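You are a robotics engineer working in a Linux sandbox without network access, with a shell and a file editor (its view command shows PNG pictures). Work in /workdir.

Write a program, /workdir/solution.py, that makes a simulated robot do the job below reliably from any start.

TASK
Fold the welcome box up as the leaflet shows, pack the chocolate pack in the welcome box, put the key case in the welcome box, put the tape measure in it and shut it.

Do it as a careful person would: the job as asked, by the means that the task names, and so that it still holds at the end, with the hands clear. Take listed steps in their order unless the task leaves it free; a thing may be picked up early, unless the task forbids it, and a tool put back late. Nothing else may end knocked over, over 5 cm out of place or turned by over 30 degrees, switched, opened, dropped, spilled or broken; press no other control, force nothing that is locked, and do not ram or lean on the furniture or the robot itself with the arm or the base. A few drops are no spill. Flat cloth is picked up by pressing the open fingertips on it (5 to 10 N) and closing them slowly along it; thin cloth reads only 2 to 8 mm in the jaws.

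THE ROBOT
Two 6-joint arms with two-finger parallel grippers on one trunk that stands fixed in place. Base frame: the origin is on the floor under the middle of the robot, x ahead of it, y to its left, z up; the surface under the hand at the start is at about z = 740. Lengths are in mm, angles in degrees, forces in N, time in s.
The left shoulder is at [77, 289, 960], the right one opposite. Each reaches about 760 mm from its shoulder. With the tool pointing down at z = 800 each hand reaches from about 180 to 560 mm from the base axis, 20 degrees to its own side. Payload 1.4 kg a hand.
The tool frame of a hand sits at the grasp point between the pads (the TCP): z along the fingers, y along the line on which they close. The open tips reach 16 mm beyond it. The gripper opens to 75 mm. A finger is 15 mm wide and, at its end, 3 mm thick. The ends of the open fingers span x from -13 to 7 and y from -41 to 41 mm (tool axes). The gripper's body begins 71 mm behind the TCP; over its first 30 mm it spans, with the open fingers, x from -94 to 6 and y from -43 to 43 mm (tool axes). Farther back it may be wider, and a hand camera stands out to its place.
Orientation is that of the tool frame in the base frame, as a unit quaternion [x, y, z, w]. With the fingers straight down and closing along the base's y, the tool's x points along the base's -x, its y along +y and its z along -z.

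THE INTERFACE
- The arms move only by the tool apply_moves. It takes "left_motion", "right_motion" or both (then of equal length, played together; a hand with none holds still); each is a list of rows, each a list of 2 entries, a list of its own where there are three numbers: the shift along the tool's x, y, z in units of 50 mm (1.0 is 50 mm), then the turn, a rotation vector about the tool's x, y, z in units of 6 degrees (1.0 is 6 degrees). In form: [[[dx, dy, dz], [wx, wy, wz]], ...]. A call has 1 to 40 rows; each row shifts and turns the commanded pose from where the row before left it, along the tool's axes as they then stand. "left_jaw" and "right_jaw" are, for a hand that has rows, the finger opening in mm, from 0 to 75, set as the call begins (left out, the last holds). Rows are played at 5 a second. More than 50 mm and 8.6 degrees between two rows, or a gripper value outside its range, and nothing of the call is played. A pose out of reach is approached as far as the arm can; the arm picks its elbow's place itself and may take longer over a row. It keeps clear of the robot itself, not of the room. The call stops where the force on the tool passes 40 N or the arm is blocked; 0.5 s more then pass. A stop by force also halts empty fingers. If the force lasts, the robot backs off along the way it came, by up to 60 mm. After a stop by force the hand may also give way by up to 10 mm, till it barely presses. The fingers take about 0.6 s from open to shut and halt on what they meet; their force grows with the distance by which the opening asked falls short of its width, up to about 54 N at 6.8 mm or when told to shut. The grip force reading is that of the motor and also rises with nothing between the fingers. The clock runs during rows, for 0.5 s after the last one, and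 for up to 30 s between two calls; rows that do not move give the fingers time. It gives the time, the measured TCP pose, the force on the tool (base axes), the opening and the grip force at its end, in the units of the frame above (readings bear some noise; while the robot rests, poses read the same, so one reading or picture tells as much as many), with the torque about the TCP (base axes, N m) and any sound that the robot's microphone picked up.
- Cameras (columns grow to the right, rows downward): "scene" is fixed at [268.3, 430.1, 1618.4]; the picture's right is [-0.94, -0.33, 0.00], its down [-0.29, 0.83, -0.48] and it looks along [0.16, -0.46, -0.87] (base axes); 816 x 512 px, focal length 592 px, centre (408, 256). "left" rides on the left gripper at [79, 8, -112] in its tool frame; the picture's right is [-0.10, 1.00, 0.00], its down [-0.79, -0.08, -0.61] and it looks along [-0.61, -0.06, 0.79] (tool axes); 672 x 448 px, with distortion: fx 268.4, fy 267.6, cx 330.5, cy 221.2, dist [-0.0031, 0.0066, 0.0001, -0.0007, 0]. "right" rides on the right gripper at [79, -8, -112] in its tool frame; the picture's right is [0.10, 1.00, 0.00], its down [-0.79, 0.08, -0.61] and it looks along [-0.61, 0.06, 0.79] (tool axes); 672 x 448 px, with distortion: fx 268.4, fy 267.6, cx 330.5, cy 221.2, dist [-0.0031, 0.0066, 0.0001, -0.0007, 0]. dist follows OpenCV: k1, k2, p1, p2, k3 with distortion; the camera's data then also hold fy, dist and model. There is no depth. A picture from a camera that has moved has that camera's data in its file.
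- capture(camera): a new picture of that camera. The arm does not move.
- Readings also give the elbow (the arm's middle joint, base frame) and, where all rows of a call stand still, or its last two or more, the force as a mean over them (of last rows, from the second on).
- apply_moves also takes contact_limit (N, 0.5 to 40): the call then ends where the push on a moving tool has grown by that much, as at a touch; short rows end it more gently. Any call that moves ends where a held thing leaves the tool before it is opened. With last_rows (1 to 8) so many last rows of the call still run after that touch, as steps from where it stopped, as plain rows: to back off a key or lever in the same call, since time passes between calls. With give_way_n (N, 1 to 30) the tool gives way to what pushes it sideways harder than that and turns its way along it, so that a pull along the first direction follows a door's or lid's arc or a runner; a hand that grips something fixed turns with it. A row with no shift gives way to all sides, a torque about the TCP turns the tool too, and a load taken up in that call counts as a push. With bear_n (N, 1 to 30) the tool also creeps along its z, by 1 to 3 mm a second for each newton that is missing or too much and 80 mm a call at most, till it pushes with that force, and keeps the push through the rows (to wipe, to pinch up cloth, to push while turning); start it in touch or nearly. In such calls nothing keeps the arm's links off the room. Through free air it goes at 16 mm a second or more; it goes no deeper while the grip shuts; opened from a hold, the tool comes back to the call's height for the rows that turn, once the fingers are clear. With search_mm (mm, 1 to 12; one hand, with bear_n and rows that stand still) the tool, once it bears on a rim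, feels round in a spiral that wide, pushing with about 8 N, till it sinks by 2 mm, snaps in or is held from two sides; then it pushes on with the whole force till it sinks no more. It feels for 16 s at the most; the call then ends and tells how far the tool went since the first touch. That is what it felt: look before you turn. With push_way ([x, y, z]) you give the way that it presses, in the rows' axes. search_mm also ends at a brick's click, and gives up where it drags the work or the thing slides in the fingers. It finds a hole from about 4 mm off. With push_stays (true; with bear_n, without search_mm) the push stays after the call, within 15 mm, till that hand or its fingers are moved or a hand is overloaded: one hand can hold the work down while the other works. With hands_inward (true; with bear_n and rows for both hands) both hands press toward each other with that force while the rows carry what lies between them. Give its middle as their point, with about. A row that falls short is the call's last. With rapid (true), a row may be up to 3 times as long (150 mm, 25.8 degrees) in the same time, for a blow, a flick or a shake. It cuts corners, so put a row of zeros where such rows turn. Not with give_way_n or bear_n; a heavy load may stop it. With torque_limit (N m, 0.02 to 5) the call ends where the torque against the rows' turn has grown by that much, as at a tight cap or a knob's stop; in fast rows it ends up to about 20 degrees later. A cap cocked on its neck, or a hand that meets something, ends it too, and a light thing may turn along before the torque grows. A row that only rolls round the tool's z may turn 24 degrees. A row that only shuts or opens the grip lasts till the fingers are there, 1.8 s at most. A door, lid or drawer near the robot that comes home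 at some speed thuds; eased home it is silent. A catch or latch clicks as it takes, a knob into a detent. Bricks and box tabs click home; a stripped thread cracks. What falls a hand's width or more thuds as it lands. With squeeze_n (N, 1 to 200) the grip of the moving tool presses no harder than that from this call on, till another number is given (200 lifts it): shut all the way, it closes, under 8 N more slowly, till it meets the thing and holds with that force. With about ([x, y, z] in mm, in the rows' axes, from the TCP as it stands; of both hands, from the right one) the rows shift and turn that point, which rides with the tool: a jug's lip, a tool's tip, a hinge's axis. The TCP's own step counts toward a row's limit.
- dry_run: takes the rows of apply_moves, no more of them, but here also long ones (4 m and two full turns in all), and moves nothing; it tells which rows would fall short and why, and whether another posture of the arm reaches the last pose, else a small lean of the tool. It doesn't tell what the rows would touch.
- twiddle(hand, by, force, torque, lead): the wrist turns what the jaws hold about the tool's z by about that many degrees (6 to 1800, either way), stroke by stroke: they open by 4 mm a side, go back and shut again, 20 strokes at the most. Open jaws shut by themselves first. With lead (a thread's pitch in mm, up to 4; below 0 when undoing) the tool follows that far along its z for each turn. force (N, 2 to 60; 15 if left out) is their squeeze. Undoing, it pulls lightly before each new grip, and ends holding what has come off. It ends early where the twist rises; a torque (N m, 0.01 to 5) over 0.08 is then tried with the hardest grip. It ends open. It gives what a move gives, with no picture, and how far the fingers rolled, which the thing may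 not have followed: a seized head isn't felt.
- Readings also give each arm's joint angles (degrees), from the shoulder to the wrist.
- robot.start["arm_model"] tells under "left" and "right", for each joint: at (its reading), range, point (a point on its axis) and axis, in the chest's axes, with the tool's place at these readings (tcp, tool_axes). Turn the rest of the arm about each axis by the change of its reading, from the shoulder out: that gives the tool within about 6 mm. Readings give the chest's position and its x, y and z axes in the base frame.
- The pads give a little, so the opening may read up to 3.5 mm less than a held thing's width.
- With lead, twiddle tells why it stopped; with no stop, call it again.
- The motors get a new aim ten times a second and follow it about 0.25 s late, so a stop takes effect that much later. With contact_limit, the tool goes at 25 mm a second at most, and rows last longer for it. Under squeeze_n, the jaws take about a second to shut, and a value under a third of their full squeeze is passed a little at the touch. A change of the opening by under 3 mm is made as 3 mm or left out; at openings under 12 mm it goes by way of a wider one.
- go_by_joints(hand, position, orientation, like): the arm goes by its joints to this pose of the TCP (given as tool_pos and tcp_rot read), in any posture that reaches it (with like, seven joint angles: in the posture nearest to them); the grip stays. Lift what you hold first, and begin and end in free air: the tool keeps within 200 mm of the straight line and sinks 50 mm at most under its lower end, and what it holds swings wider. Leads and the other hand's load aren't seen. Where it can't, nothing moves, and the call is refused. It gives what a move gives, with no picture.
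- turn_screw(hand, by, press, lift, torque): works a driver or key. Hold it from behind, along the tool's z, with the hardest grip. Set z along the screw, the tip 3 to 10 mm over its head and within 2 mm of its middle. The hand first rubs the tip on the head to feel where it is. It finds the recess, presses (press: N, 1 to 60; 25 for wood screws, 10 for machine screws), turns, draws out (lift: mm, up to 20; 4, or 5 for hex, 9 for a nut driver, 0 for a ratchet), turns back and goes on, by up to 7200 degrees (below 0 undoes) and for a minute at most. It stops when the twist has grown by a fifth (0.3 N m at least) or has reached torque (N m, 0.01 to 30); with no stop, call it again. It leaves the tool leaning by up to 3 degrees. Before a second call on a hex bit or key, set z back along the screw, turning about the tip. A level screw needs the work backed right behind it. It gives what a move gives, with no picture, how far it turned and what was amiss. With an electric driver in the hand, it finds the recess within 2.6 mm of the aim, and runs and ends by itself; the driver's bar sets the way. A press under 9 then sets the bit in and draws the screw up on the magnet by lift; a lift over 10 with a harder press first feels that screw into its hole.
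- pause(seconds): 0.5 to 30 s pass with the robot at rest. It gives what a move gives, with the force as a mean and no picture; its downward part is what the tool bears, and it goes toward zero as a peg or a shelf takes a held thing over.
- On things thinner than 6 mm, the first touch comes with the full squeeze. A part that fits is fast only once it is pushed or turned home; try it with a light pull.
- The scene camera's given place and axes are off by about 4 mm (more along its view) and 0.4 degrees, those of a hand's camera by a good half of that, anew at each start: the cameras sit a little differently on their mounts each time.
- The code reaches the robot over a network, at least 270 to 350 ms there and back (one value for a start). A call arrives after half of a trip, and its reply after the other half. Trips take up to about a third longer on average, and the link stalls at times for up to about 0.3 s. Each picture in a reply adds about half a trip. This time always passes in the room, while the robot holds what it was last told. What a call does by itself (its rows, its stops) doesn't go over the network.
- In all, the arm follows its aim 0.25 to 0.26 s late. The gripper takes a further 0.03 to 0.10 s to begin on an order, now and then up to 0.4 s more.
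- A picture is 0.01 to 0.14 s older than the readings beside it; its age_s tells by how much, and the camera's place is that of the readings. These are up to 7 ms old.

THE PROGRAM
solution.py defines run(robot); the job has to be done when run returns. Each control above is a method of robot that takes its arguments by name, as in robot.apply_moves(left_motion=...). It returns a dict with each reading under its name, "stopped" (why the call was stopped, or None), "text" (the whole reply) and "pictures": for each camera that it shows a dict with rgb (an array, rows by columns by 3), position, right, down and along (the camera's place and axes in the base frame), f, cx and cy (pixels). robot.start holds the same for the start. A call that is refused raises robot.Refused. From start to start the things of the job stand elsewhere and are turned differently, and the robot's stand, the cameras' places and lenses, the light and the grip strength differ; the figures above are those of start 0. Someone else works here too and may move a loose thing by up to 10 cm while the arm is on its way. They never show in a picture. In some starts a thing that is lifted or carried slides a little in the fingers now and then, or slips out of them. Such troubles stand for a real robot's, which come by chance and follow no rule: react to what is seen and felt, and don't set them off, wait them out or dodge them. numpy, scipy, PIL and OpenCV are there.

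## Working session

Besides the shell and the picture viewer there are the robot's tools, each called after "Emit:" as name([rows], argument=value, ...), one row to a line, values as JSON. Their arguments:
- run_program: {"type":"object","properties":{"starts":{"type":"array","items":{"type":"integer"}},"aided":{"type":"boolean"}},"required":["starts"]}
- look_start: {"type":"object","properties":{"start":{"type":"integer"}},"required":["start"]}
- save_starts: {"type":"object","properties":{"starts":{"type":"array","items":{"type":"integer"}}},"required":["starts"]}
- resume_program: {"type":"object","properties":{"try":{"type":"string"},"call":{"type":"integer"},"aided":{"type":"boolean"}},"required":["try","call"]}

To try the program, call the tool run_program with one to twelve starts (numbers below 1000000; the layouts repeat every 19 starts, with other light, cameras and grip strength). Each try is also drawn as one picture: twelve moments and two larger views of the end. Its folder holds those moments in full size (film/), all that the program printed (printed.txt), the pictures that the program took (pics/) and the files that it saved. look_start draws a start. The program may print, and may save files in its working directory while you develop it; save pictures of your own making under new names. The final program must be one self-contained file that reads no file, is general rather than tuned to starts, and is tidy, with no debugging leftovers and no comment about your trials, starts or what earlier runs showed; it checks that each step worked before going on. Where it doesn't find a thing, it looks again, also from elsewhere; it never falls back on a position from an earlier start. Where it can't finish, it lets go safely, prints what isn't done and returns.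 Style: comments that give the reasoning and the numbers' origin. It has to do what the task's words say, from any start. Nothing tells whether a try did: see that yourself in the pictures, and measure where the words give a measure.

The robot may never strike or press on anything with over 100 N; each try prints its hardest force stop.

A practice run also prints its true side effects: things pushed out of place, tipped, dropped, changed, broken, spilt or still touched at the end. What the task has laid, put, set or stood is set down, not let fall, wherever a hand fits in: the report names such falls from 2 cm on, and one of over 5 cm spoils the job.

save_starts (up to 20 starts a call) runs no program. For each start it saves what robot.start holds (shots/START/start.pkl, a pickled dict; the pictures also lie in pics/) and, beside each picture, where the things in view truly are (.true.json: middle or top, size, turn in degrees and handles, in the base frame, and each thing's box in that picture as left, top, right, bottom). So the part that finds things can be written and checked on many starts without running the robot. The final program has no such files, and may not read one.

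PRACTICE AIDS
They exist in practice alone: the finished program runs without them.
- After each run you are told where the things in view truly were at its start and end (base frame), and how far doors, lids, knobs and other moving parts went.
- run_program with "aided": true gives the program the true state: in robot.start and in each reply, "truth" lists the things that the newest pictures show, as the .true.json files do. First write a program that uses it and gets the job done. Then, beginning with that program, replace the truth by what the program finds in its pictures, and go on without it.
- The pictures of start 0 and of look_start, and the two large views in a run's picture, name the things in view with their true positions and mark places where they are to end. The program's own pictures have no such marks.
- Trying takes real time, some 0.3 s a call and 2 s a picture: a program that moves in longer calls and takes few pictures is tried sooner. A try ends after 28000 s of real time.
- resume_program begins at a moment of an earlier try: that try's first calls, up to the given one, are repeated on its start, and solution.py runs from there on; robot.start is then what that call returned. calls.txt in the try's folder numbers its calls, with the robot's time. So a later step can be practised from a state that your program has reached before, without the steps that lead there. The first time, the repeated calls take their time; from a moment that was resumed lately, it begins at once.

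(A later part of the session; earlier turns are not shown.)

View /tmp/leaf.png

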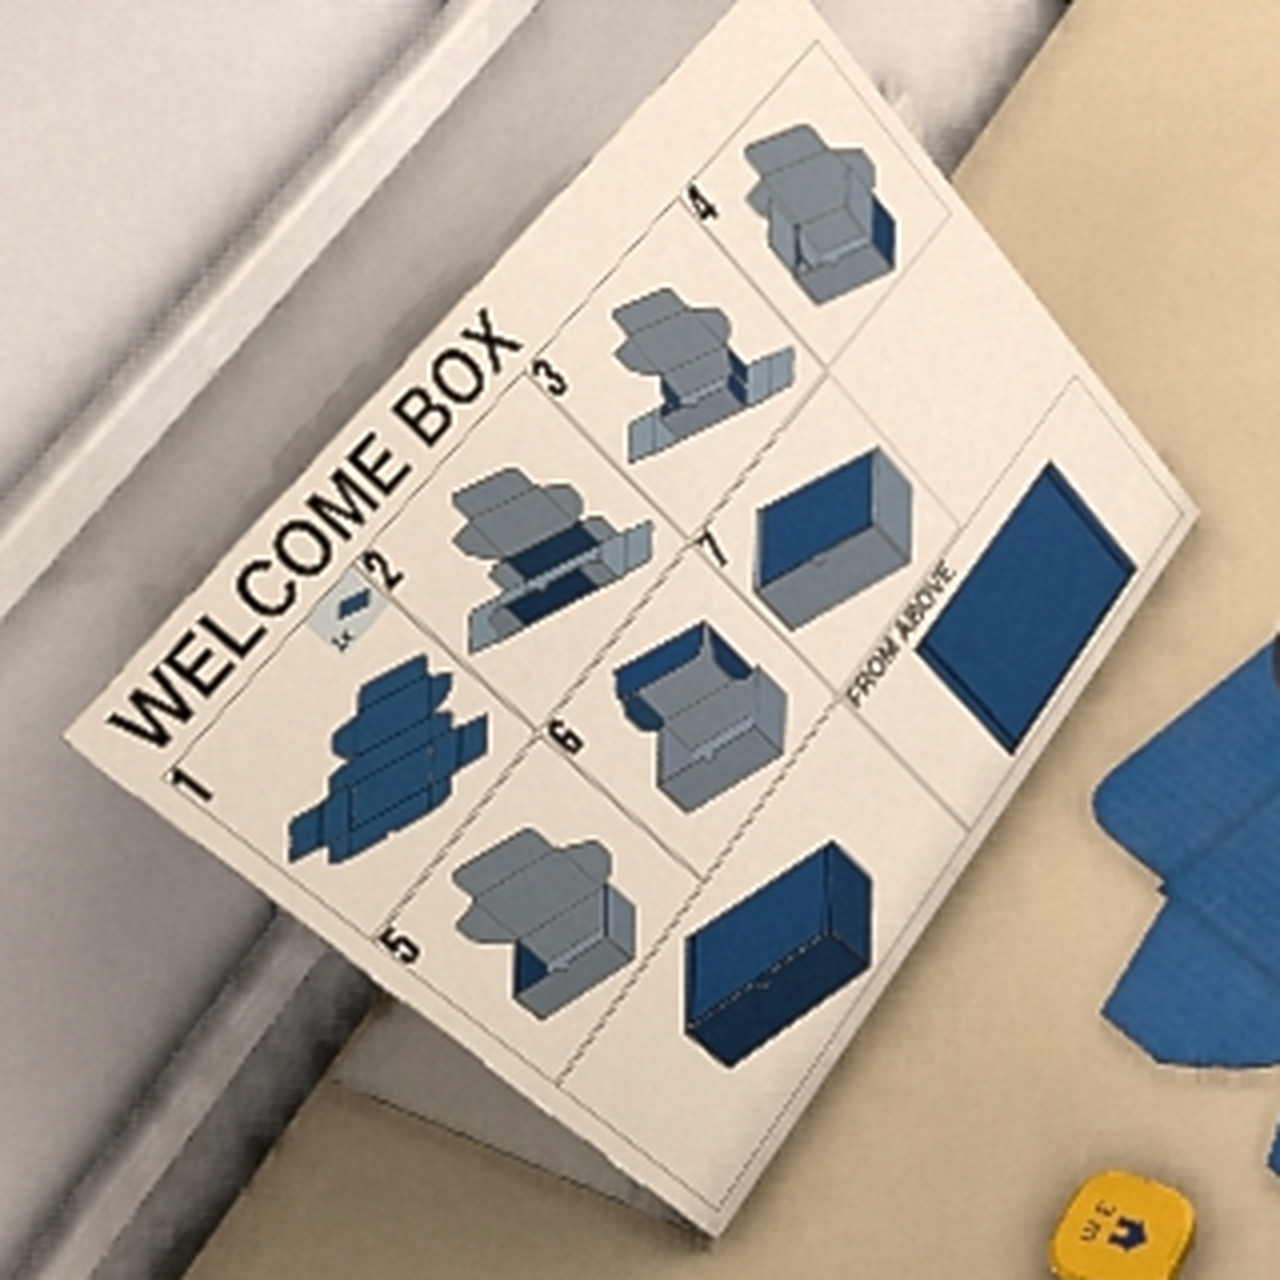

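View /tmp/m2.png

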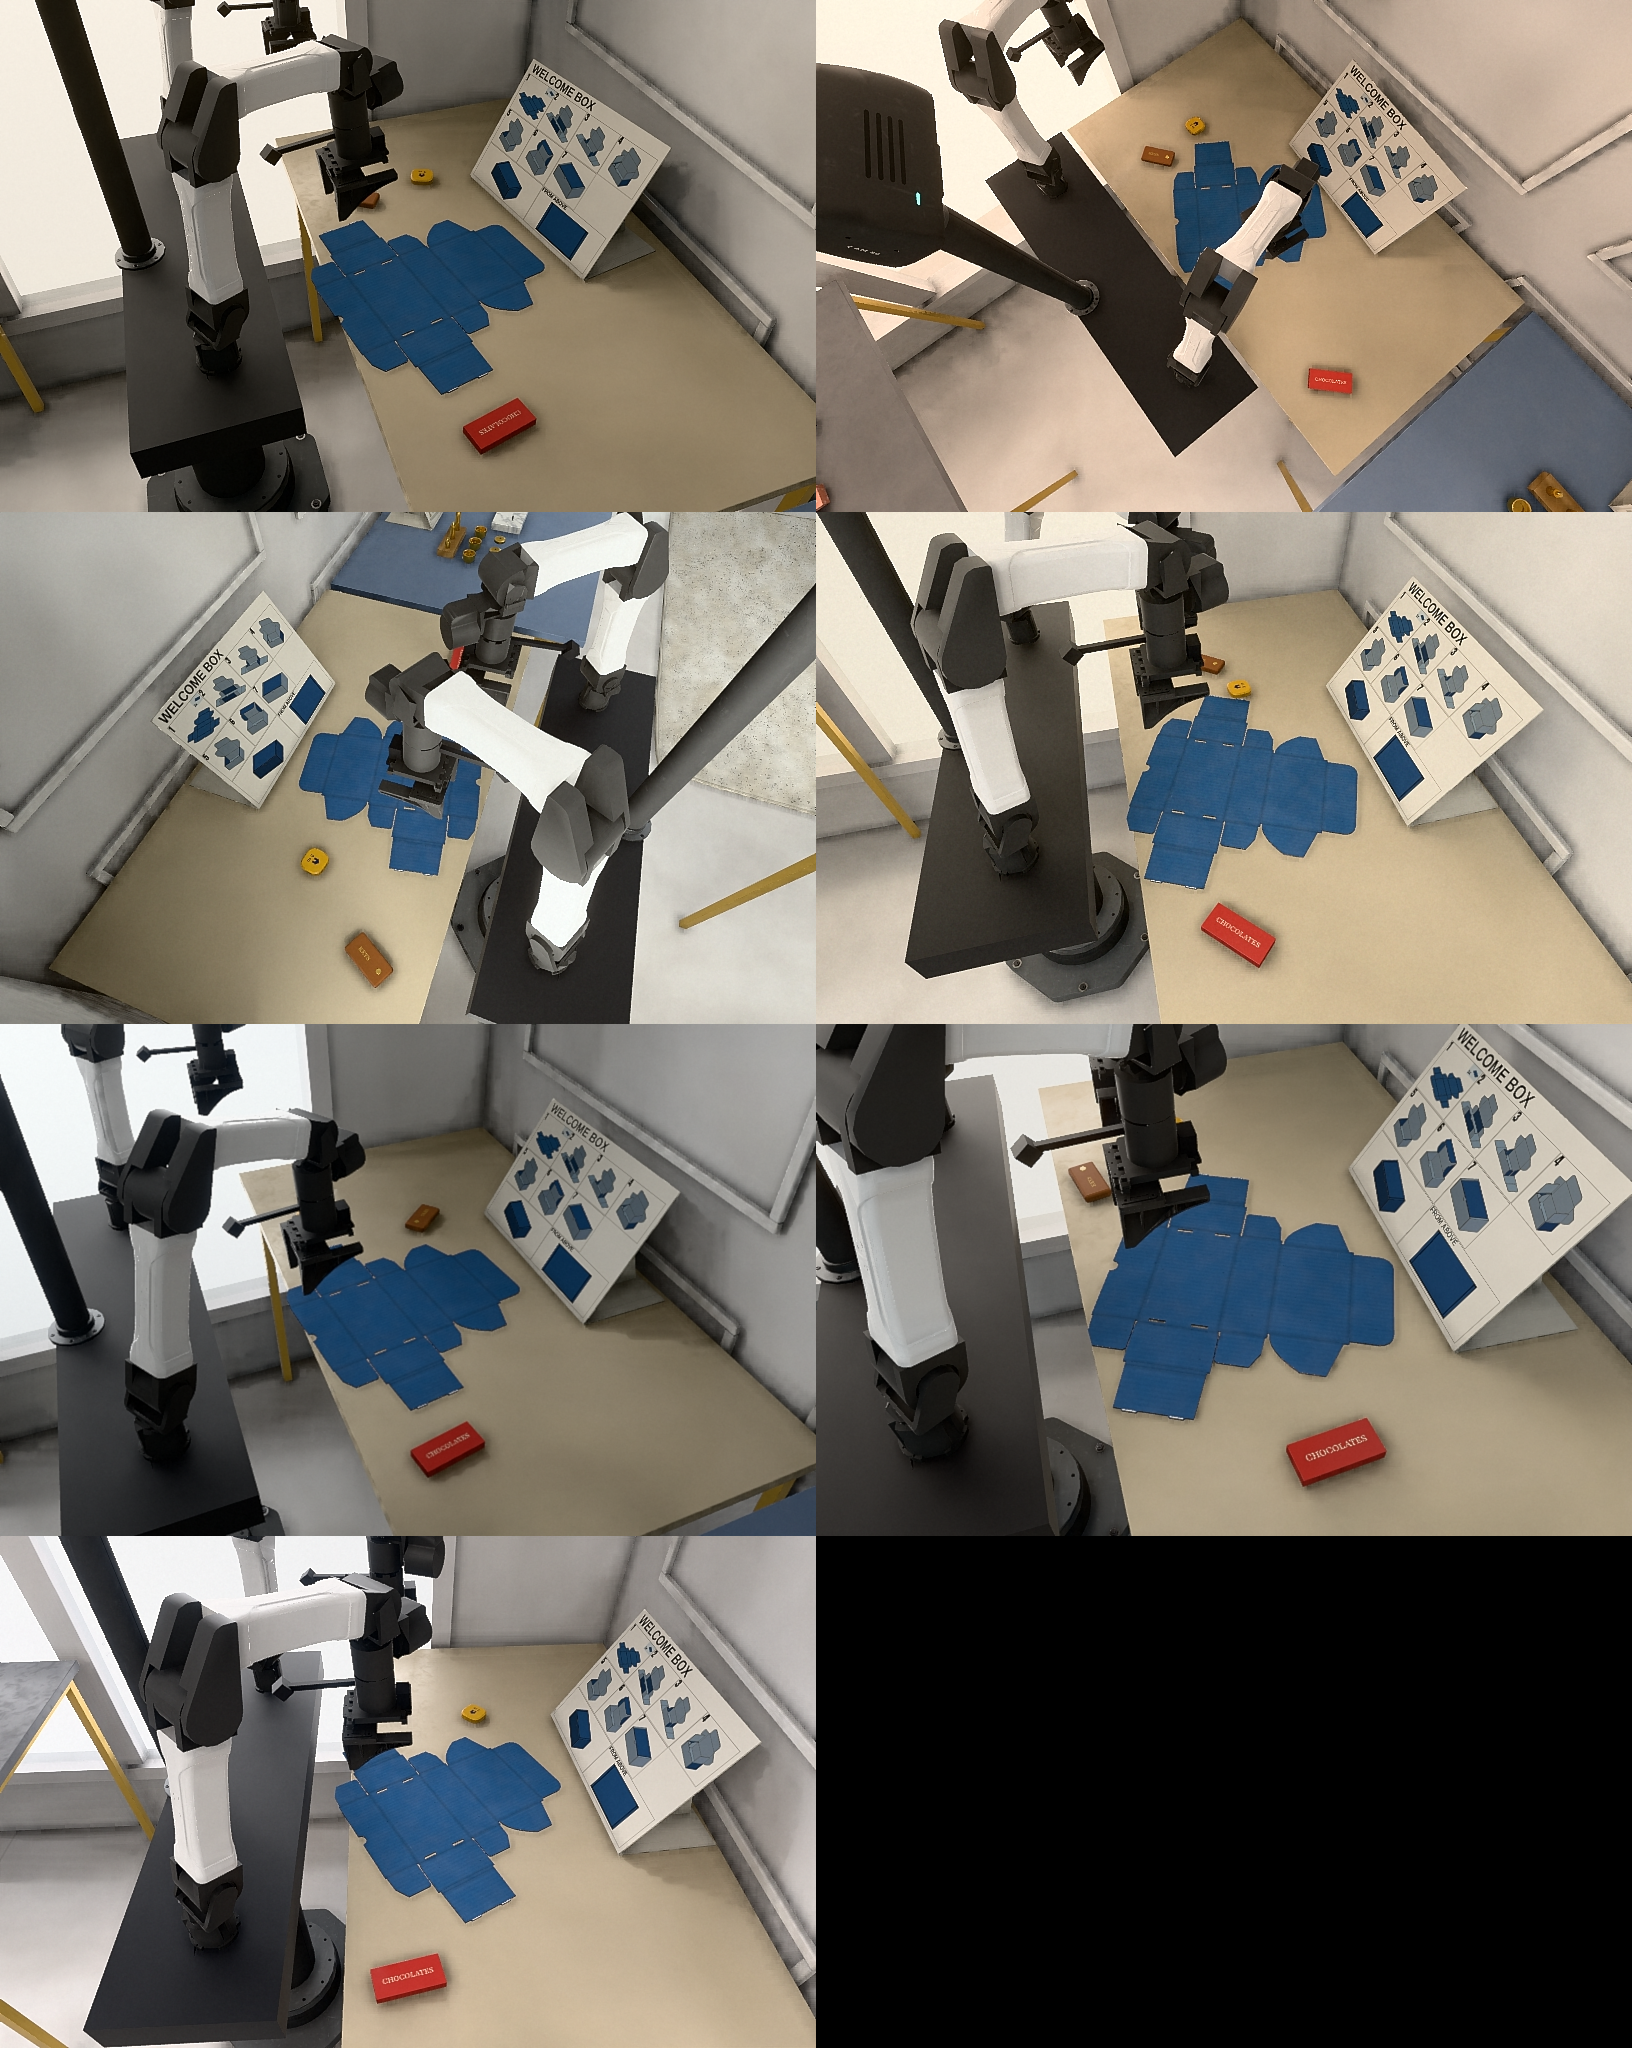

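```bash
cd /workdir; python3 -c "
import json, numpy as np, pickle
for s in [2,3,7]:
    th={}
    for c in ['scene','left','right']:
        for t in json.load(open(f'shots/{s}/pics/000_{c}.true.json'))['things']: th[t['name']]=t
    b=th['welcome box']; c=np.array(b['centre']); a=np.radians(b['yaw']+90)
    R=np.array([[np.cos(a),np.sin(a),0],[-np.sin(a),np.cos(a),0],[0,0,1]])
    print('start',s)
    for n,t in th.items():
        if 'pivot' in t and (s!=7):
            print('  ',n[12:].ljust(20), (R@(t['centre']-c)).round(0), 'piv',(R@(t['pivot']-c)).round(0),'ax',(R@t['axis']).round(1), [ (R@(h-c)).round(0) for h in t.get('handles',[])], t['now'], t['shut_open'])
for s in range(19):
    d=pickle.load(open(f'shots/{s}/start.pkl','rb'))
    print(s, d['left_tool_pos'], d['right_tool_pos'], d['chest position'], d['pictures']['scene']['position'], d['pictures']['scene']['f'], d['pictures']['left']['f'], d['arm_model']['left']['point'][0])
"
```

```text
start 2
   left wall top        [ -0. 176.   0.] piv [ -1. 173.   0.] ax [ 1. -0.  0.] [] 0.0 [90.0, 0.0]
   left inner wall      [ -1. 213.   0.] piv [ -1. 180.   0.] ax [ 1. -0.  0.] [array([ -0., 239.,   0.])] 0.0 [90.0, 0.0]
   left outer wall      [ -0. 138.   0.] piv [ -0. 103.   0.] ax [ 1. -0.  0.] [] -0.0 [90.0, 0.0]
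   left front ear       [-92. 126.   0.] piv [-95. 100.   0.] ax [ 1. -0.  0.] [array([-89., 147.,   0.])] -0.0 [90.0, 0.0]
   left back ear        [ 91. 127.   0.] piv [ 94. 100.   0.] ax [ 1. -0.  0.] [array([ 87., 148.,   0.])] 0.0 [90.0, 0.0]
   right front ear      [ -92. -126.    0.] piv [ -95. -100.    0.] ax [-1.  0.  0.] [array([ -88., -147.,    0.])] -0.0 [90.0, 0.0]
   right outer wall     [  -1. -138.    0.] piv [  -1. -103.    0.] ax [-1.  0.  0.] [] -0.0 [90.0, 0.0]
   right wall top       [  -1. -176.    0.] piv [  -0. -172.    0.] ax [-1.  0.  0.] [] 0.0 [90.0, 0.0]
   right inner wall     [  -0. -213.    0.] piv [  -0. -179.    0.] ax [-1.  0.  0.] [array([   0., -239.,    0.])] 0.0 [90.0, 0.0]
   front wall           [-94.  -0.   0.] piv [-60.  -0.   0.] ax [0. 1. 0.] [] 0.0 [90.0, 0.0]
   left lid wing        [185. 118.   0.] piv [183.  92.   0.] ax [ 1. -0.  0.] [array([197., 145.,   0.])] 0.0 [90.0, 0.0]
start 3
   right front ear      [ -93. -126.    0.] piv [-95. -99.   0.] ax [-1.  0.  0.] [array([ -90., -146.,    0.])] -0.0 [90.0, 0.0]
   right outer wall     [  -2. -138.    0.] piv [  -1. -103.    0.] ax [-1.  0.  0.] [] -0.0 [90.0, 0.0]
   right wall top       [  -1. -175.    0.] piv [  -2. -172.    0.] ax [-1.  0.  0.] [] -0.0 [90.0, 0.0]
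   front wall           [-93.   1.   0.] piv [-60.   1.   0.] ax [0. 1. 0.] [] 0.0 [90.0, 0.0]
   right inner wall     [  -1. -213.    0.] piv [  -1. -178.    0.] ax [-1.  0.  0.] [array([  -2., -239.,    0.])] -0.0 [90.0, 0.0]
   right back ear       [  91. -127.    0.] piv [  93. -100.    0.] ax [-1.  0.  0.] [array([  87., -147.,    0.])] -0.0 [90.0, 0.0]
   back wall            [94. -1.  0.] piv [59.  0.  0.] ax [-0. -1.  0.] [] -0.0 [90.0, 0.0]
   left front ear       [-91. 127.   0.] piv [-93. 100.   0.] ax [ 1. -0.  0.] [array([-88., 148.,   0.])] -0.0 [90.0, 0.0]
   left outer wall      [  1. 139.   0.] piv [  0. 104.   0.] ax [ 1. -0.  0.] [] -0.0 [90.0, 0.0]
   right lid wing       [ 185. -118.    0.] piv [183. -93.   0.] ax [-1.  0.  0.] [array([ 196., -145.,    0.])] 0.0 [90.0, 0.0]
   lid                  [185.  -2.   0.] piv [128.  -1.   0.] ax [-0. -1.  0.] [] -0.0 [90.0, 0.0]
start 7
0 [316.8, 109.4, 981.2] [309.4, -123.8, 951.9] [0.3, 0.0, 960.1] [ 268.3  430.1 1618.4] 591.8 268.4 [60.0, 300.0, -40.9]
1 [345.2, 502.3, 950.8] [361.1, -160.4, 950.7] [-0.0, 0.0, 960.0] [ 325.4 -827.8 1429.4] 479.2 268.4 [60.0, 300.0, -40.9]
2 [376.5, 234.2, 950.4] [264.7, -63.6, 994.2] [0.1, 0.0, 959.9] [   85.7 -1015.6  1579.6] 703.4 268.4 [60.0, 300.0, -40.9]
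3 [262.3, 66.3, 1004.0] [353.3, -173.9, 950.4] [0.2, 0.0, 960.1] [    3.9 -1287.6  1933.2] 703.4 268.4 [60.0, 300.0, -40.9]
4 [227.7, 493.4, 1028.3] [270.5, -31.8, 951.1] [-0.0, 0.0, 960.0] [ 136.7 -702.1 1478.3] 518.8 268.4 [60.0, 300.0, -40.9]
5 [222.4, 610.6, 952.0] [272.5, -7.5, 950.8] [0.1, -0.1, 959.9] [ 232.7 -541.1 1539.7] 543.5 268.4 [60.0, 300.0, -40.9]
6 [299.5, 148.7, 993.1] [317.6, -101.5, 982.3] [0.1, -0.1, 960.0] [ 106.7 -749.1 1429.4] 597.9 268.4 [60.0, 300.0, -40.9]
7 [289.4, 168.5, 1018.5] [308.2, -129.9, 973.9] [-0.1, 0.1, 960.0] [ 205.  -136.1 1823.5] 491.3 268.4 [60.0, 300.0, -40.9]
8 [304.8, 135.7, 1000.1] [311.0, -120.0, 951.0] [-0.0, 0.1, 960.1] [ -274.8 -1262.9  1922.6] 703.4 268.4 [60.0, 300.0, -40.9]
9 [323.0, 320.8, 985.5] [273.1, -23.9, 950.3] [0.0, -0.0, 960.1] [ 230.1 -584.7 1496.7] 519.5 268.4 [60.0, 300.0, -40.9]
10 [375.4, 329.9, 948.6] [272.0, -9.8, 950.5] [-0.0, -0.1, 960.0] [ 302.6 -720.8 1447.4] 502.9 268.4 [60.0, 300.0, -40.9]
11 [344.2, 193.1, 951.1] [262.4, -71.9, 1010.2] [-0.0, -0.1, 960.1] [  78.6 -853.4 1761.4] 703.4 268.4 [60.0, 300.0, -40.9]
12 [288.9, 423.9, 996.6] [293.6, -158.4, 1007.4] [-0.1, 0.1, 960.2] [  109.8 -1081.7  1696.6] 703.4 268.4 [60.0, 300.0, -40.9]
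13 [264.9, 462.9, 991.2] [356.7, -170.0, 950.5] [0.2, -0.0, 959.9] [ 125.  -356.4 1855.9] 410.6 268.4 [60.0, 300.0, -40.9]
14 [300.2, 148.5, 1016.1] [251.8, -106.8, 1019.3] [-0.1, 0.3, 960.0] [ 239.4  515.4 1669. ] 445.3 268.4 [60.0, 300.0, -40.9]
15 [320.5, 93.0, 951.2] [293.4, -158.8, 997.1] [0.1, 0.2, 960.0] [ 278.3 -773.3 1529.9] 505.4 268.4 [60.0, 300.0, -40.9]
16 [257.8, 472.5, 1001.1] [313.2, -116.7, 950.7] [0.1, -0.1, 959.9] [  136.7 -1000.3  1644.1] 703.4 268.4 [60.0, 300.0, -40.9]
17 [317.0, 104.4, 951.4] [306.2, -130.5, 950.8] [-0.0, 0.0, 960.0] [ 246.4 -718.9 1465.8] 650.6 268.4 [60.0, 300.0, -40.9]
18 [283.3, 178.2, 1025.9] [266.1, -64.2, 984.6] [0.0, -0.0, 960.0] [ 324.4 -691.9 1538.9] 530.3 268.4 [60.0, 300.0, -40.9]
```

```bash
mkdir -p /workdir/dev; cd /workdir; cat > dev/lib0.py <<'EOF'
import numpy as np, pickle
from scipy.spatial.transform import Rotation as Rot
np.set_printoptions(precision=1, suppress=True, linewidth=200)
DOWN = np.array([[-1.,0,0],[0,1,0],[0,0,-1]])
def rot(ax, deg):
    return Rot.from_rotvec(np.radians(deg)*np.array(ax,float)/np.linalg.norm(ax)).as_matrix()
def Rz(d): return rot([0,0,1],d)
def Ry(d): return rot([0,1,0],d)
def Rx(d): return rot([1,0,0],d)
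class Bot:
    def __init__(s, robot):
        s.r=robot; s.last=robot.start
        s.cmd={h:s.meas(h) for h in ('left','right')}
    def meas(s,h):
        return np.array(s.last[h+'_tool_pos'],float), Rot.from_quat(s.last[h+'_tcp_rot']).as_matrix()
    def rows(s,h,p,R,n):
        p0,R0=s.cmd[h]; w=Rot.from_matrix(R0.T@R).as_rotvec(); out=[]; Rc=R0
        for i in range(n):
            out.append([list(map(float,Rc.T@(p-p0)/n/50)), list(map(float,np.degrees(w)/n/6))])
            Rc=Rc@Rot.from_rotvec(w/n).as_matrix()
        return out
    def move(s,left=None,right=None,step=30,dstep=7,hold=0,**kw):
        T={h:t for h,t in (('left',left),('right',right)) if t is not None}
        n=1
        for h,(p,R) in T.items():
            p0,R0=s.cmd[h]
            n=max(n,int(np.ceil(np.linalg.norm(np.array(p)-p0)/step)),int(np.ceil(np.degrees(Rot.from_matrix(R0.T@R).magnitude())/dstep)))
        for h,(p,R) in T.items():
            kw[h+'_motion']=s.rows(h,np.array(p,float),R,n)+[[[0,0,0],[0,0,0]]]*hold
        s.last=s.r.apply_moves(**kw)
        for h,(p,R) in T.items():
            s.cmd[h]=(np.array(p,float),R)
            pm,Rm=s.meas(h)
            print(h,'cmd',np.array(p,float),'err',pm-p,np.degrees(Rot.from_matrix(Rm@R.T).as_rotvec()),'F',s.last[h+'_force'],s.last['stopped'],'t',s.last['time_s'])
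        return s.last
EOF
cat > dev/e1.py <<'EOF'
def run(robot):
    b=Bot(robot)
    print([a for a in dir(robot) if not a.startswith('_')])
    r=b.move(left=([300,400,1000],DOWN),right=([300,-400,1000],DOWN))
    print(r['text']); print(r.keys(), r['pictures'].keys())
    r=robot.capture(camera='scene'); print(r['text'], r.keys())
    print(robot.dry_run(left_motion=[[[0,0,1],[0,0,0]],[[-12,0,0],[0,0,0]]])['text'])
    b.move(left=([450,40,930],DOWN@Ry(-50)))
    robot.capture(camera='left')
    b.move(left=([560,0,930],DOWN@Ry(-20)))
    robot.capture(camera='left')
    b.move(left=([450,40,950],DOWN@Ry(30)))
    robot.capture(camera='left')
    b.move(left=([400,140,820],DOWN))
    robot.capture(camera='left')
    b.move(left=([400,-100,800],DOWN))
    robot.capture(camera='left')
    robot.capture(camera='scene')
    print([ (t['name'],t.get('now')) for t in b.last.get('truth',[])])
EOF
cat dev/lib0.py dev/e1.py > solution.py
```

```text
(no output)
```

Emit:
run_program(starts=[2], aided=true)

```text
start 2: the program ran to its end; ended at 18 s after 14 calls; force stops 0; side effects: none; picture: runs/002_start2/film.png
truly, at the start (base frame, mm): welcome box middle [370.0, 42.0, 741.0], turned -98.0 degrees; chocolate pack middle [313.0, -299.0, 748.0], turned 97.0 degrees; welcome box inside top [373.0, 42.0, 743.0], turned -98.0 degrees; key case middle [379.0, 376.0, 748.0], turned -167.0 degrees; tape measure middle [575.0, 325.0, 748.0], turned -155.0 degrees; welcome box left wall top middle [394.0, 216.0, 741.0], turned to 0.0 degrees (shut 90.0, open 0.0); welcome box left inner wall middle [399.0, 253.0, 741.0], turned to 0.0 degrees (shut 90.0, open 0.0); welcome box left outer wall middle [389.0, 179.0, 741.0], turned to -0.0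 degrees (shut 90.0, open 0.0); welcome box left front ear middle [296.0, 180.0, 741.0], turned to -0.0 degrees (shut 90.0, open 0.0); welcome box left back ear middle [478.0, 155.0, 741.0], turned to 0.0 degrees (shut 90.0, open 0.0); welcome box right front ear middle [261.0, -70.0, 741.0], turned to -0.0 degrees (shut 90.0, open 0.0); welcome box right outer wall middle [350.0, -95.0, 741.0], turned to -0.0 degrees (shut 90.0, open 0.0); welcome box right wall top middle [345.0, -132.0, 741.0], turned to 0.0 degrees (shut 90.0, open 0.0); welcome box right inner wall middle [340.0, -169.0, 741.0], turned to 0.0 degrees (shut 90.0, open 0.0); welcome box front wall middle [277.0, 55.0, 741.0], turned to 0.0 degrees (shut 90.0, open 0.0); welcome box left lid wing middle [570.0, 133.0, 741.0], turned to 0.0 degrees (shut 90.0, open 0.0)
truly, at the end (base frame, mm): welcome box middle [370.0, 42.0, 741.0], turned -98.0 degrees; chocolate pack middle [313.0, -299.0, 748.0], turned 97.0 degrees; welcome box inside top [373.0, 42.0, 743.0], turned -98.0 degrees; key case middle [379.0, 376.0, 748.0], turned -167.0 degrees; tape measure middle [575.0, 325.0, 748.0], turned -155.0 degrees; welcome box right lid wing middle [537.0, -100.0, 741.0], turned to 0.0 degrees (shut 90.0, open 0.0); welcome box tuck flap middle [641.0, 4.0, 741.0], turned to -0.0 degrees (shut 90.0, open 0.0); welcome box lid middle [553.0, 17.0, 741.0], turned to -0.0 degrees (shut 90.0, open 0.0); welcome box right back ear middle [443.0, -96.0, 741.0], turned to 0.0 degrees (shut 90.0, open 0.0); welcome box back wall middle [462.0, 29.0, 741.0], turned to -0.0 degrees (shut 90.0, open 0.0); welcome box left lid wing middle [570.0, 133.0, 741.0], turned to 0.0 degrees (shut 90.0, open 0.0);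 leaflet middle [836.0, 28.0, 873.0], turned -90.0 degrees; welcome box right outer wall middle [350.0, -95.0, 741.0], turned to -0.0 degrees (shut 90.0, open 0.0); welcome box right wall top middle [345.0, -132.0, 741.0], turned to 0.0 degrees (shut 90.0, open 0.0); welcome box left back ear middle [478.0, 155.0, 741.0], turned to 0.0 degrees (shut 90.0, open 0.0); welcome box right inner wall middle [340.0, -169.0, 741.0], turned to 0.0 degrees (shut 90.0, open 0.0)
truly, parts that move: welcome box left wall top turns from 90 (shut) to 0 (open) degrees: 0 at the start, 0 to 0 on the way, 0 at the end; welcome box left inner wall turns from 90 (shut) to 0 (open) degrees: 0 at the start, 0 to 0 on the way, 0 at the end; welcome box left outer wall turns from 90 (shut) to 0 (open) degrees: -0 at the start, -0 to -0 on the way, -0 at the end; welcome box left front ear turns from 90 (shut) to 0 (open) degrees: -0 at the start, -0 to -0 on the way, -0 at the end; welcome box left back ear turns from 90 (shut) to 0 (open) degrees: 0 at the start, 0 to 0 on the way, 0 at the end; welcome box right front ear turns from 90 (shut) to 0 (open) degrees: -0 at the start, -0 to -0 on the way, -0 at the end; welcome box right outer wall turns from 90 (shut) to 0 (open) degrees: -0 at the start, -0 to -0 on the way, -0 at the end; welcome box right wall top turns from 90 (shut) to 0 (open) degrees: 0 at the start, 0 to 0 on the way, 0 at the end
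400.1, 996.8]
left_tcp_rot: [-0.002, 1.0, -0.001, -0.004]
left_force: [-0.4, -1.0, 0.0]
left_torque: [0.0, -0.02, -0.01]
left_grip_width: 75.0
left_grip_force: 0.1
left_joint angles: [-19.5, 6.5, 0.0, 94.0, 80.0, 90.0, -19.4]
left_elbow: [106.9, 317.0, 1222.1]
right_tool_pos: [298.7, -401.0, 999.5]
right_tcp_rot: [0.001, 1.0, -0.006, 0.0]
right_force: [-0.2, 0.1, 0.0]
right_torque: [-0.02, 0.01, -0.03]
right_grip_width: 75.0
right_grip_force: 0.2
right_joint angles: [-19.3, 6.0, 0.0, 93.9, 79.9, 90.7, -19.2]
right_elbow: [105.0, -316.1, 1223.0]
left joints allow a turn about the tool's z of: [100.0, -140.0]
right joints allow a turn about the tool's z of: [140.0, -100.0]
chest position: [0.1, 0.0, 959.9]
chest axes: [[1.0, 0.0, 0.0], [0.0, 1.0, 0.0], [0.0, 0.0, 1.0]]
dict_keys(['stopped', 'text', 'time_s', 'left_tool_pos', 'left_tcp_rot', 'left_force', 'left_torque', 'left_grip_width', 'left_grip_force', 'left_joint angles', 'left_elbow', 'right_tool_pos', 'right_tcp_rot', 'right_force', 'right_torque', 'right_grip_width', 'right_grip_force', 'right_joint angles', 'right_elbow', "left joints allow a turn about the tool's z of", "right joints allow a turn about the tool's z of", 'chest position', 'chest axes', 'truth', 'pictures']) dict_keys([])
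taken dict_keys(['stopped', 'text', 'taken', 'truth', 'pictures'])
left hand would fall short: row 2 (row 2: joint 4 at its end (1 is at the shoulder); short by 433.0 mm and 0.0 degrees; no clear posture reaches the last pose from here)
left cmd [450.  40. 930.] err [-2.   2.4 -1.5] [-0.   0.5 -0.3] F [-2.0, 1.8, -1.2] None t 7.7
left cmd [560.   0. 930.] err [-32.8  11.5  -1.1] [ 0.5 -7.1 -0. ] F [-1.6, 1.4, -0.1] None t 9.8
left cmd [450.  40. 950.] err [ 73.9 -27.7 -12.9] [ -0.5 -55.8   0. ] F [0.5, -0.2, 0.9] None t 11.5
left cmd [400. 140. 820.] err [193.7 -25.1 -10.6] [  0.1 -53.9  -0.2] F [-0.2, 0.1, 0.6] None t 14.2
left cmd [ 400. -100.  800.] err [209.9  12.9  -6.9] [  0.7 -53.6  -0.8] F [-0.1, 0.1, -0.3] None t 17.2
[('welcome box', None), ('chocolate pack', None), ('welcome box inside', None), ('key case', None), ('tape measure', None), ('welcome box right lid wing', 0.0), ('welcome box tuck flap', -0.0), ('welcome box lid', -0.0), ('welcome box right back ear', 0.0), ('welcome box back wall', -0.0), ('leaflet', None), ('welcome box left lid wing', 0.0), ('welcome box right outer wall', -0.0), ('welcome box right wall top', 0.0), ('welcome box right inner wall', 0.0), ('welcome box left back ear', 0.0)]
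```

```bash
cd /workdir; ls runs/002_start2 runs/002_start2/*/; cat runs/002_start2/calls.txt; head -12 runs/002_start2/printed.txt
```

```text
runs/002_start2:
calls.txt
film
film.png
pics
printed.txt
solution.py

runs/002_start2/film/:
00_0s.png
01_0s.png
02_3s.png
03_3s.png
04_10s.png
05_10s.png
06_17s.png
07_17s.png
08_18s.png
09_18s.png
10_18s.png
11_18s.png

runs/002_start2/pics/:
000_left.json
000_left.png
000_right.json
000_right.png
000_scene.json
000_scene.png
002_scene.json
002_scene.png
005_left.json
005_left.png
008_left.json
008_left.png
010_left.json
010_left.png
012_left.json
012_left.png
015_left.json
015_left.png
016_scene.json
016_scene.png
1 3.1 s apply_moves
2 3.5 s capture
3 4.0 s dry_run
4 7.7 s apply_moves
5 8.0 s capture
6 9.8 s apply_moves
7 10.2 s capture
8 11.5 s apply_moves
9 11.9 s capture
10 14.2 s apply_moves
11 14.6 s capture
12 17.2 s apply_moves
13 17.6 s capture
14 18.1 s capture
['Refused', 'start']
left cmd [ 300.  400. 1000.] err [-1.4  0.1 -3.2] [-0.1  0.5  0.2] F [-0.4, -1.0, 0.0] None t 3.1
right cmd [ 300. -400. 1000.] err [-1.3 -1.  -0.5] [-0.7  0.  -0.1] F [-0.2, 0.1, 0.0] None t 3.1
time_s: 3.1
left_tool_pos: [298.6, 400.1, 996.8]
left_tcp_rot: [-0.002, 1.0, -0.001, -0.004]
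left_force: [-0.4, -1.0, 0.0]
left_torque: [0.0, -0.02, -0.01]
left_grip_width: 75.0
left_grip_force: 0.1
left_joint angles: [-19.5, 6.5, 0.0, 94.0, 80.0, 90.0, -19.4]
left_elbow: [106.9, 317.0, 1222.1]
```

View /workdir/runs/002_start2/film.png

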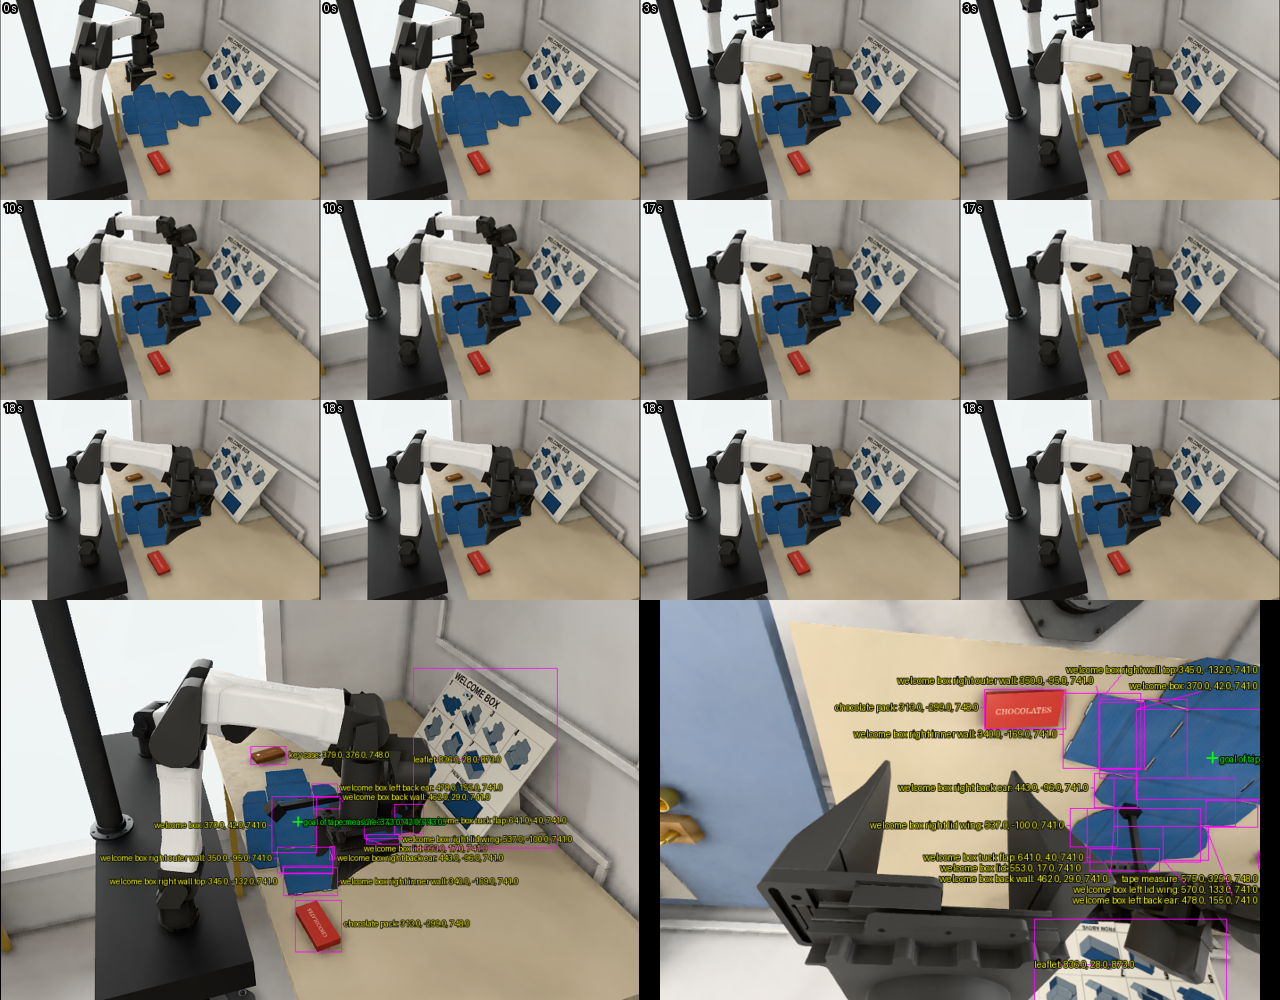

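```bash
cd /workdir; cat > dev/mont.py <<'EOF'
import sys
from PIL import Image, ImageDraw
# usage: mont.py out cols scale files...
out,cols,sc=sys.argv[1],int(sys.argv[2]),float(sys.argv[3]); fs=sys.argv[4:]
ims=[Image.open(f).convert('RGB') for f in fs]
W=int(max(i.width for i in ims)*sc);H=int(max(i.height for i in ims)*sc)
M=Image.new('RGB',(W*cols,H*((len(ims)+cols-1)//cols)))
for k,(i,f) in enumerate(zip(ims,fs)):
    i=i.resize((int(i.width*sc),int(i.height*sc)),Image.LANCZOS)
    d=ImageDraw.Draw(i); d.rectangle((0,0,90,12),fill=(0,0,0)); d.text((2,0),f.split('/')[-1][:-4],fill=(255,255,0))
    M.paste(i,((k%cols)*W,(k//cols)*H))
M.save(out)
EOF
python3 dev/mont.py /tmp/a.png 2 1 runs/002_start2/pics/0{05,10,12,15}_left.png
```

```text
(no output)
```

View /tmp/a.png

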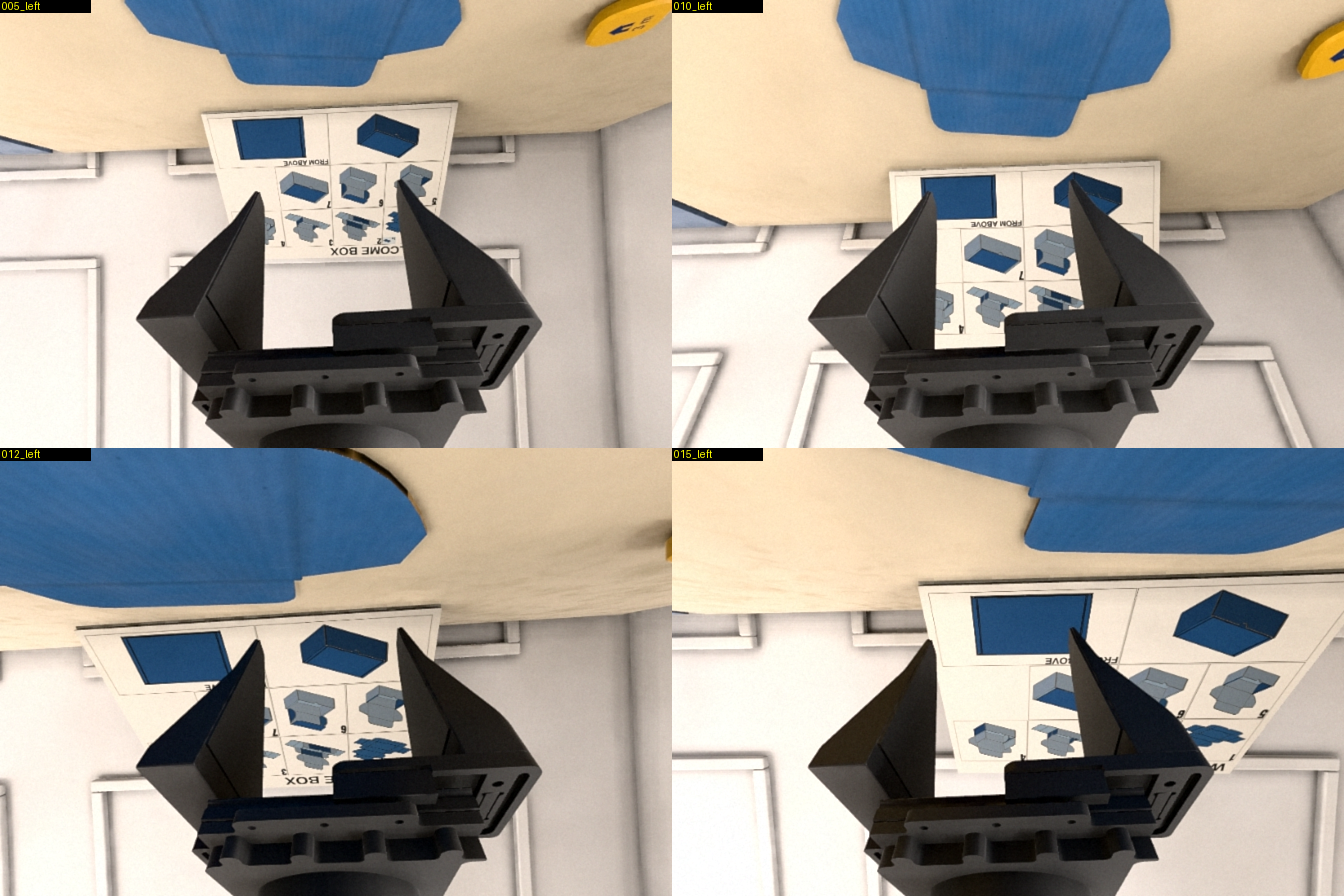

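```bash
cd /workdir; cat > dev/rect.py <<'EOF'
import numpy as np, cv2, json, pickle, sys
def proj(cam,P):
    d=P-np.array(cam['position']); z=d@np.array(cam['along'])
    x=d@np.array(cam['right'])/z; y=d@np.array(cam['down'])/z
    if 'dist' in cam:
        k1,k2,p1,p2,k3=cam['dist']; r2=x*x+y*y; g=1+k1*r2+k2*r2*r2
        x,y=x*g+2*p1*x*y+p2*(r2+2*x*x),y*g+p1*(r2+2*y*y)+2*p2*x*y
    return np.stack([cam['cx']+cam['f']*x,cam['cy']+cam.get('fy',cam['f'])*y],-1)
def rect(img,cam,c,yaw,sc=2.4,z=742.5,U=(-150,330),V=(-270,270)):
    u=np.arange(U[1],U[0],-1/sc); v=np.arange(V[1],V[0],-1/sc)
    vv,uu=np.meshgrid(v,u); a=np.radians(yaw)
    P=np.stack([c[0]+uu*np.cos(a)-vv*np.sin(a),c[1]+uu*np.sin(a)+vv*np.cos(a),uu*0+z],-1)
    q=proj(cam,P).astype(np.float32)
    return cv2.remap(img,q[...,0],q[...,1],cv2.INTER_CUBIC)
if __name__=='__main__':
    s=17
    d=pickle.load(open(f'shots/{s}/start.pkl','rb')); cam=d['pictures']['scene']
    im=rect(cam['rgb'],cam,[402,-53],-27).copy()
    for u in range(-150,331,50): cv2.putText(im,str(u),(0,int((330-u)*2.4)),0,.5,(255,0,0))
    for v in range(-250,251,50): cv2.putText(im,'|'+str(v),(int((270-v)*2.4),15),0,.5,(255,0,0))
    cv2.imwrite('/tmp/a.png',im[...,::-1])
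EOF
python3 dev/rect.py
```

```text
(no output)
```

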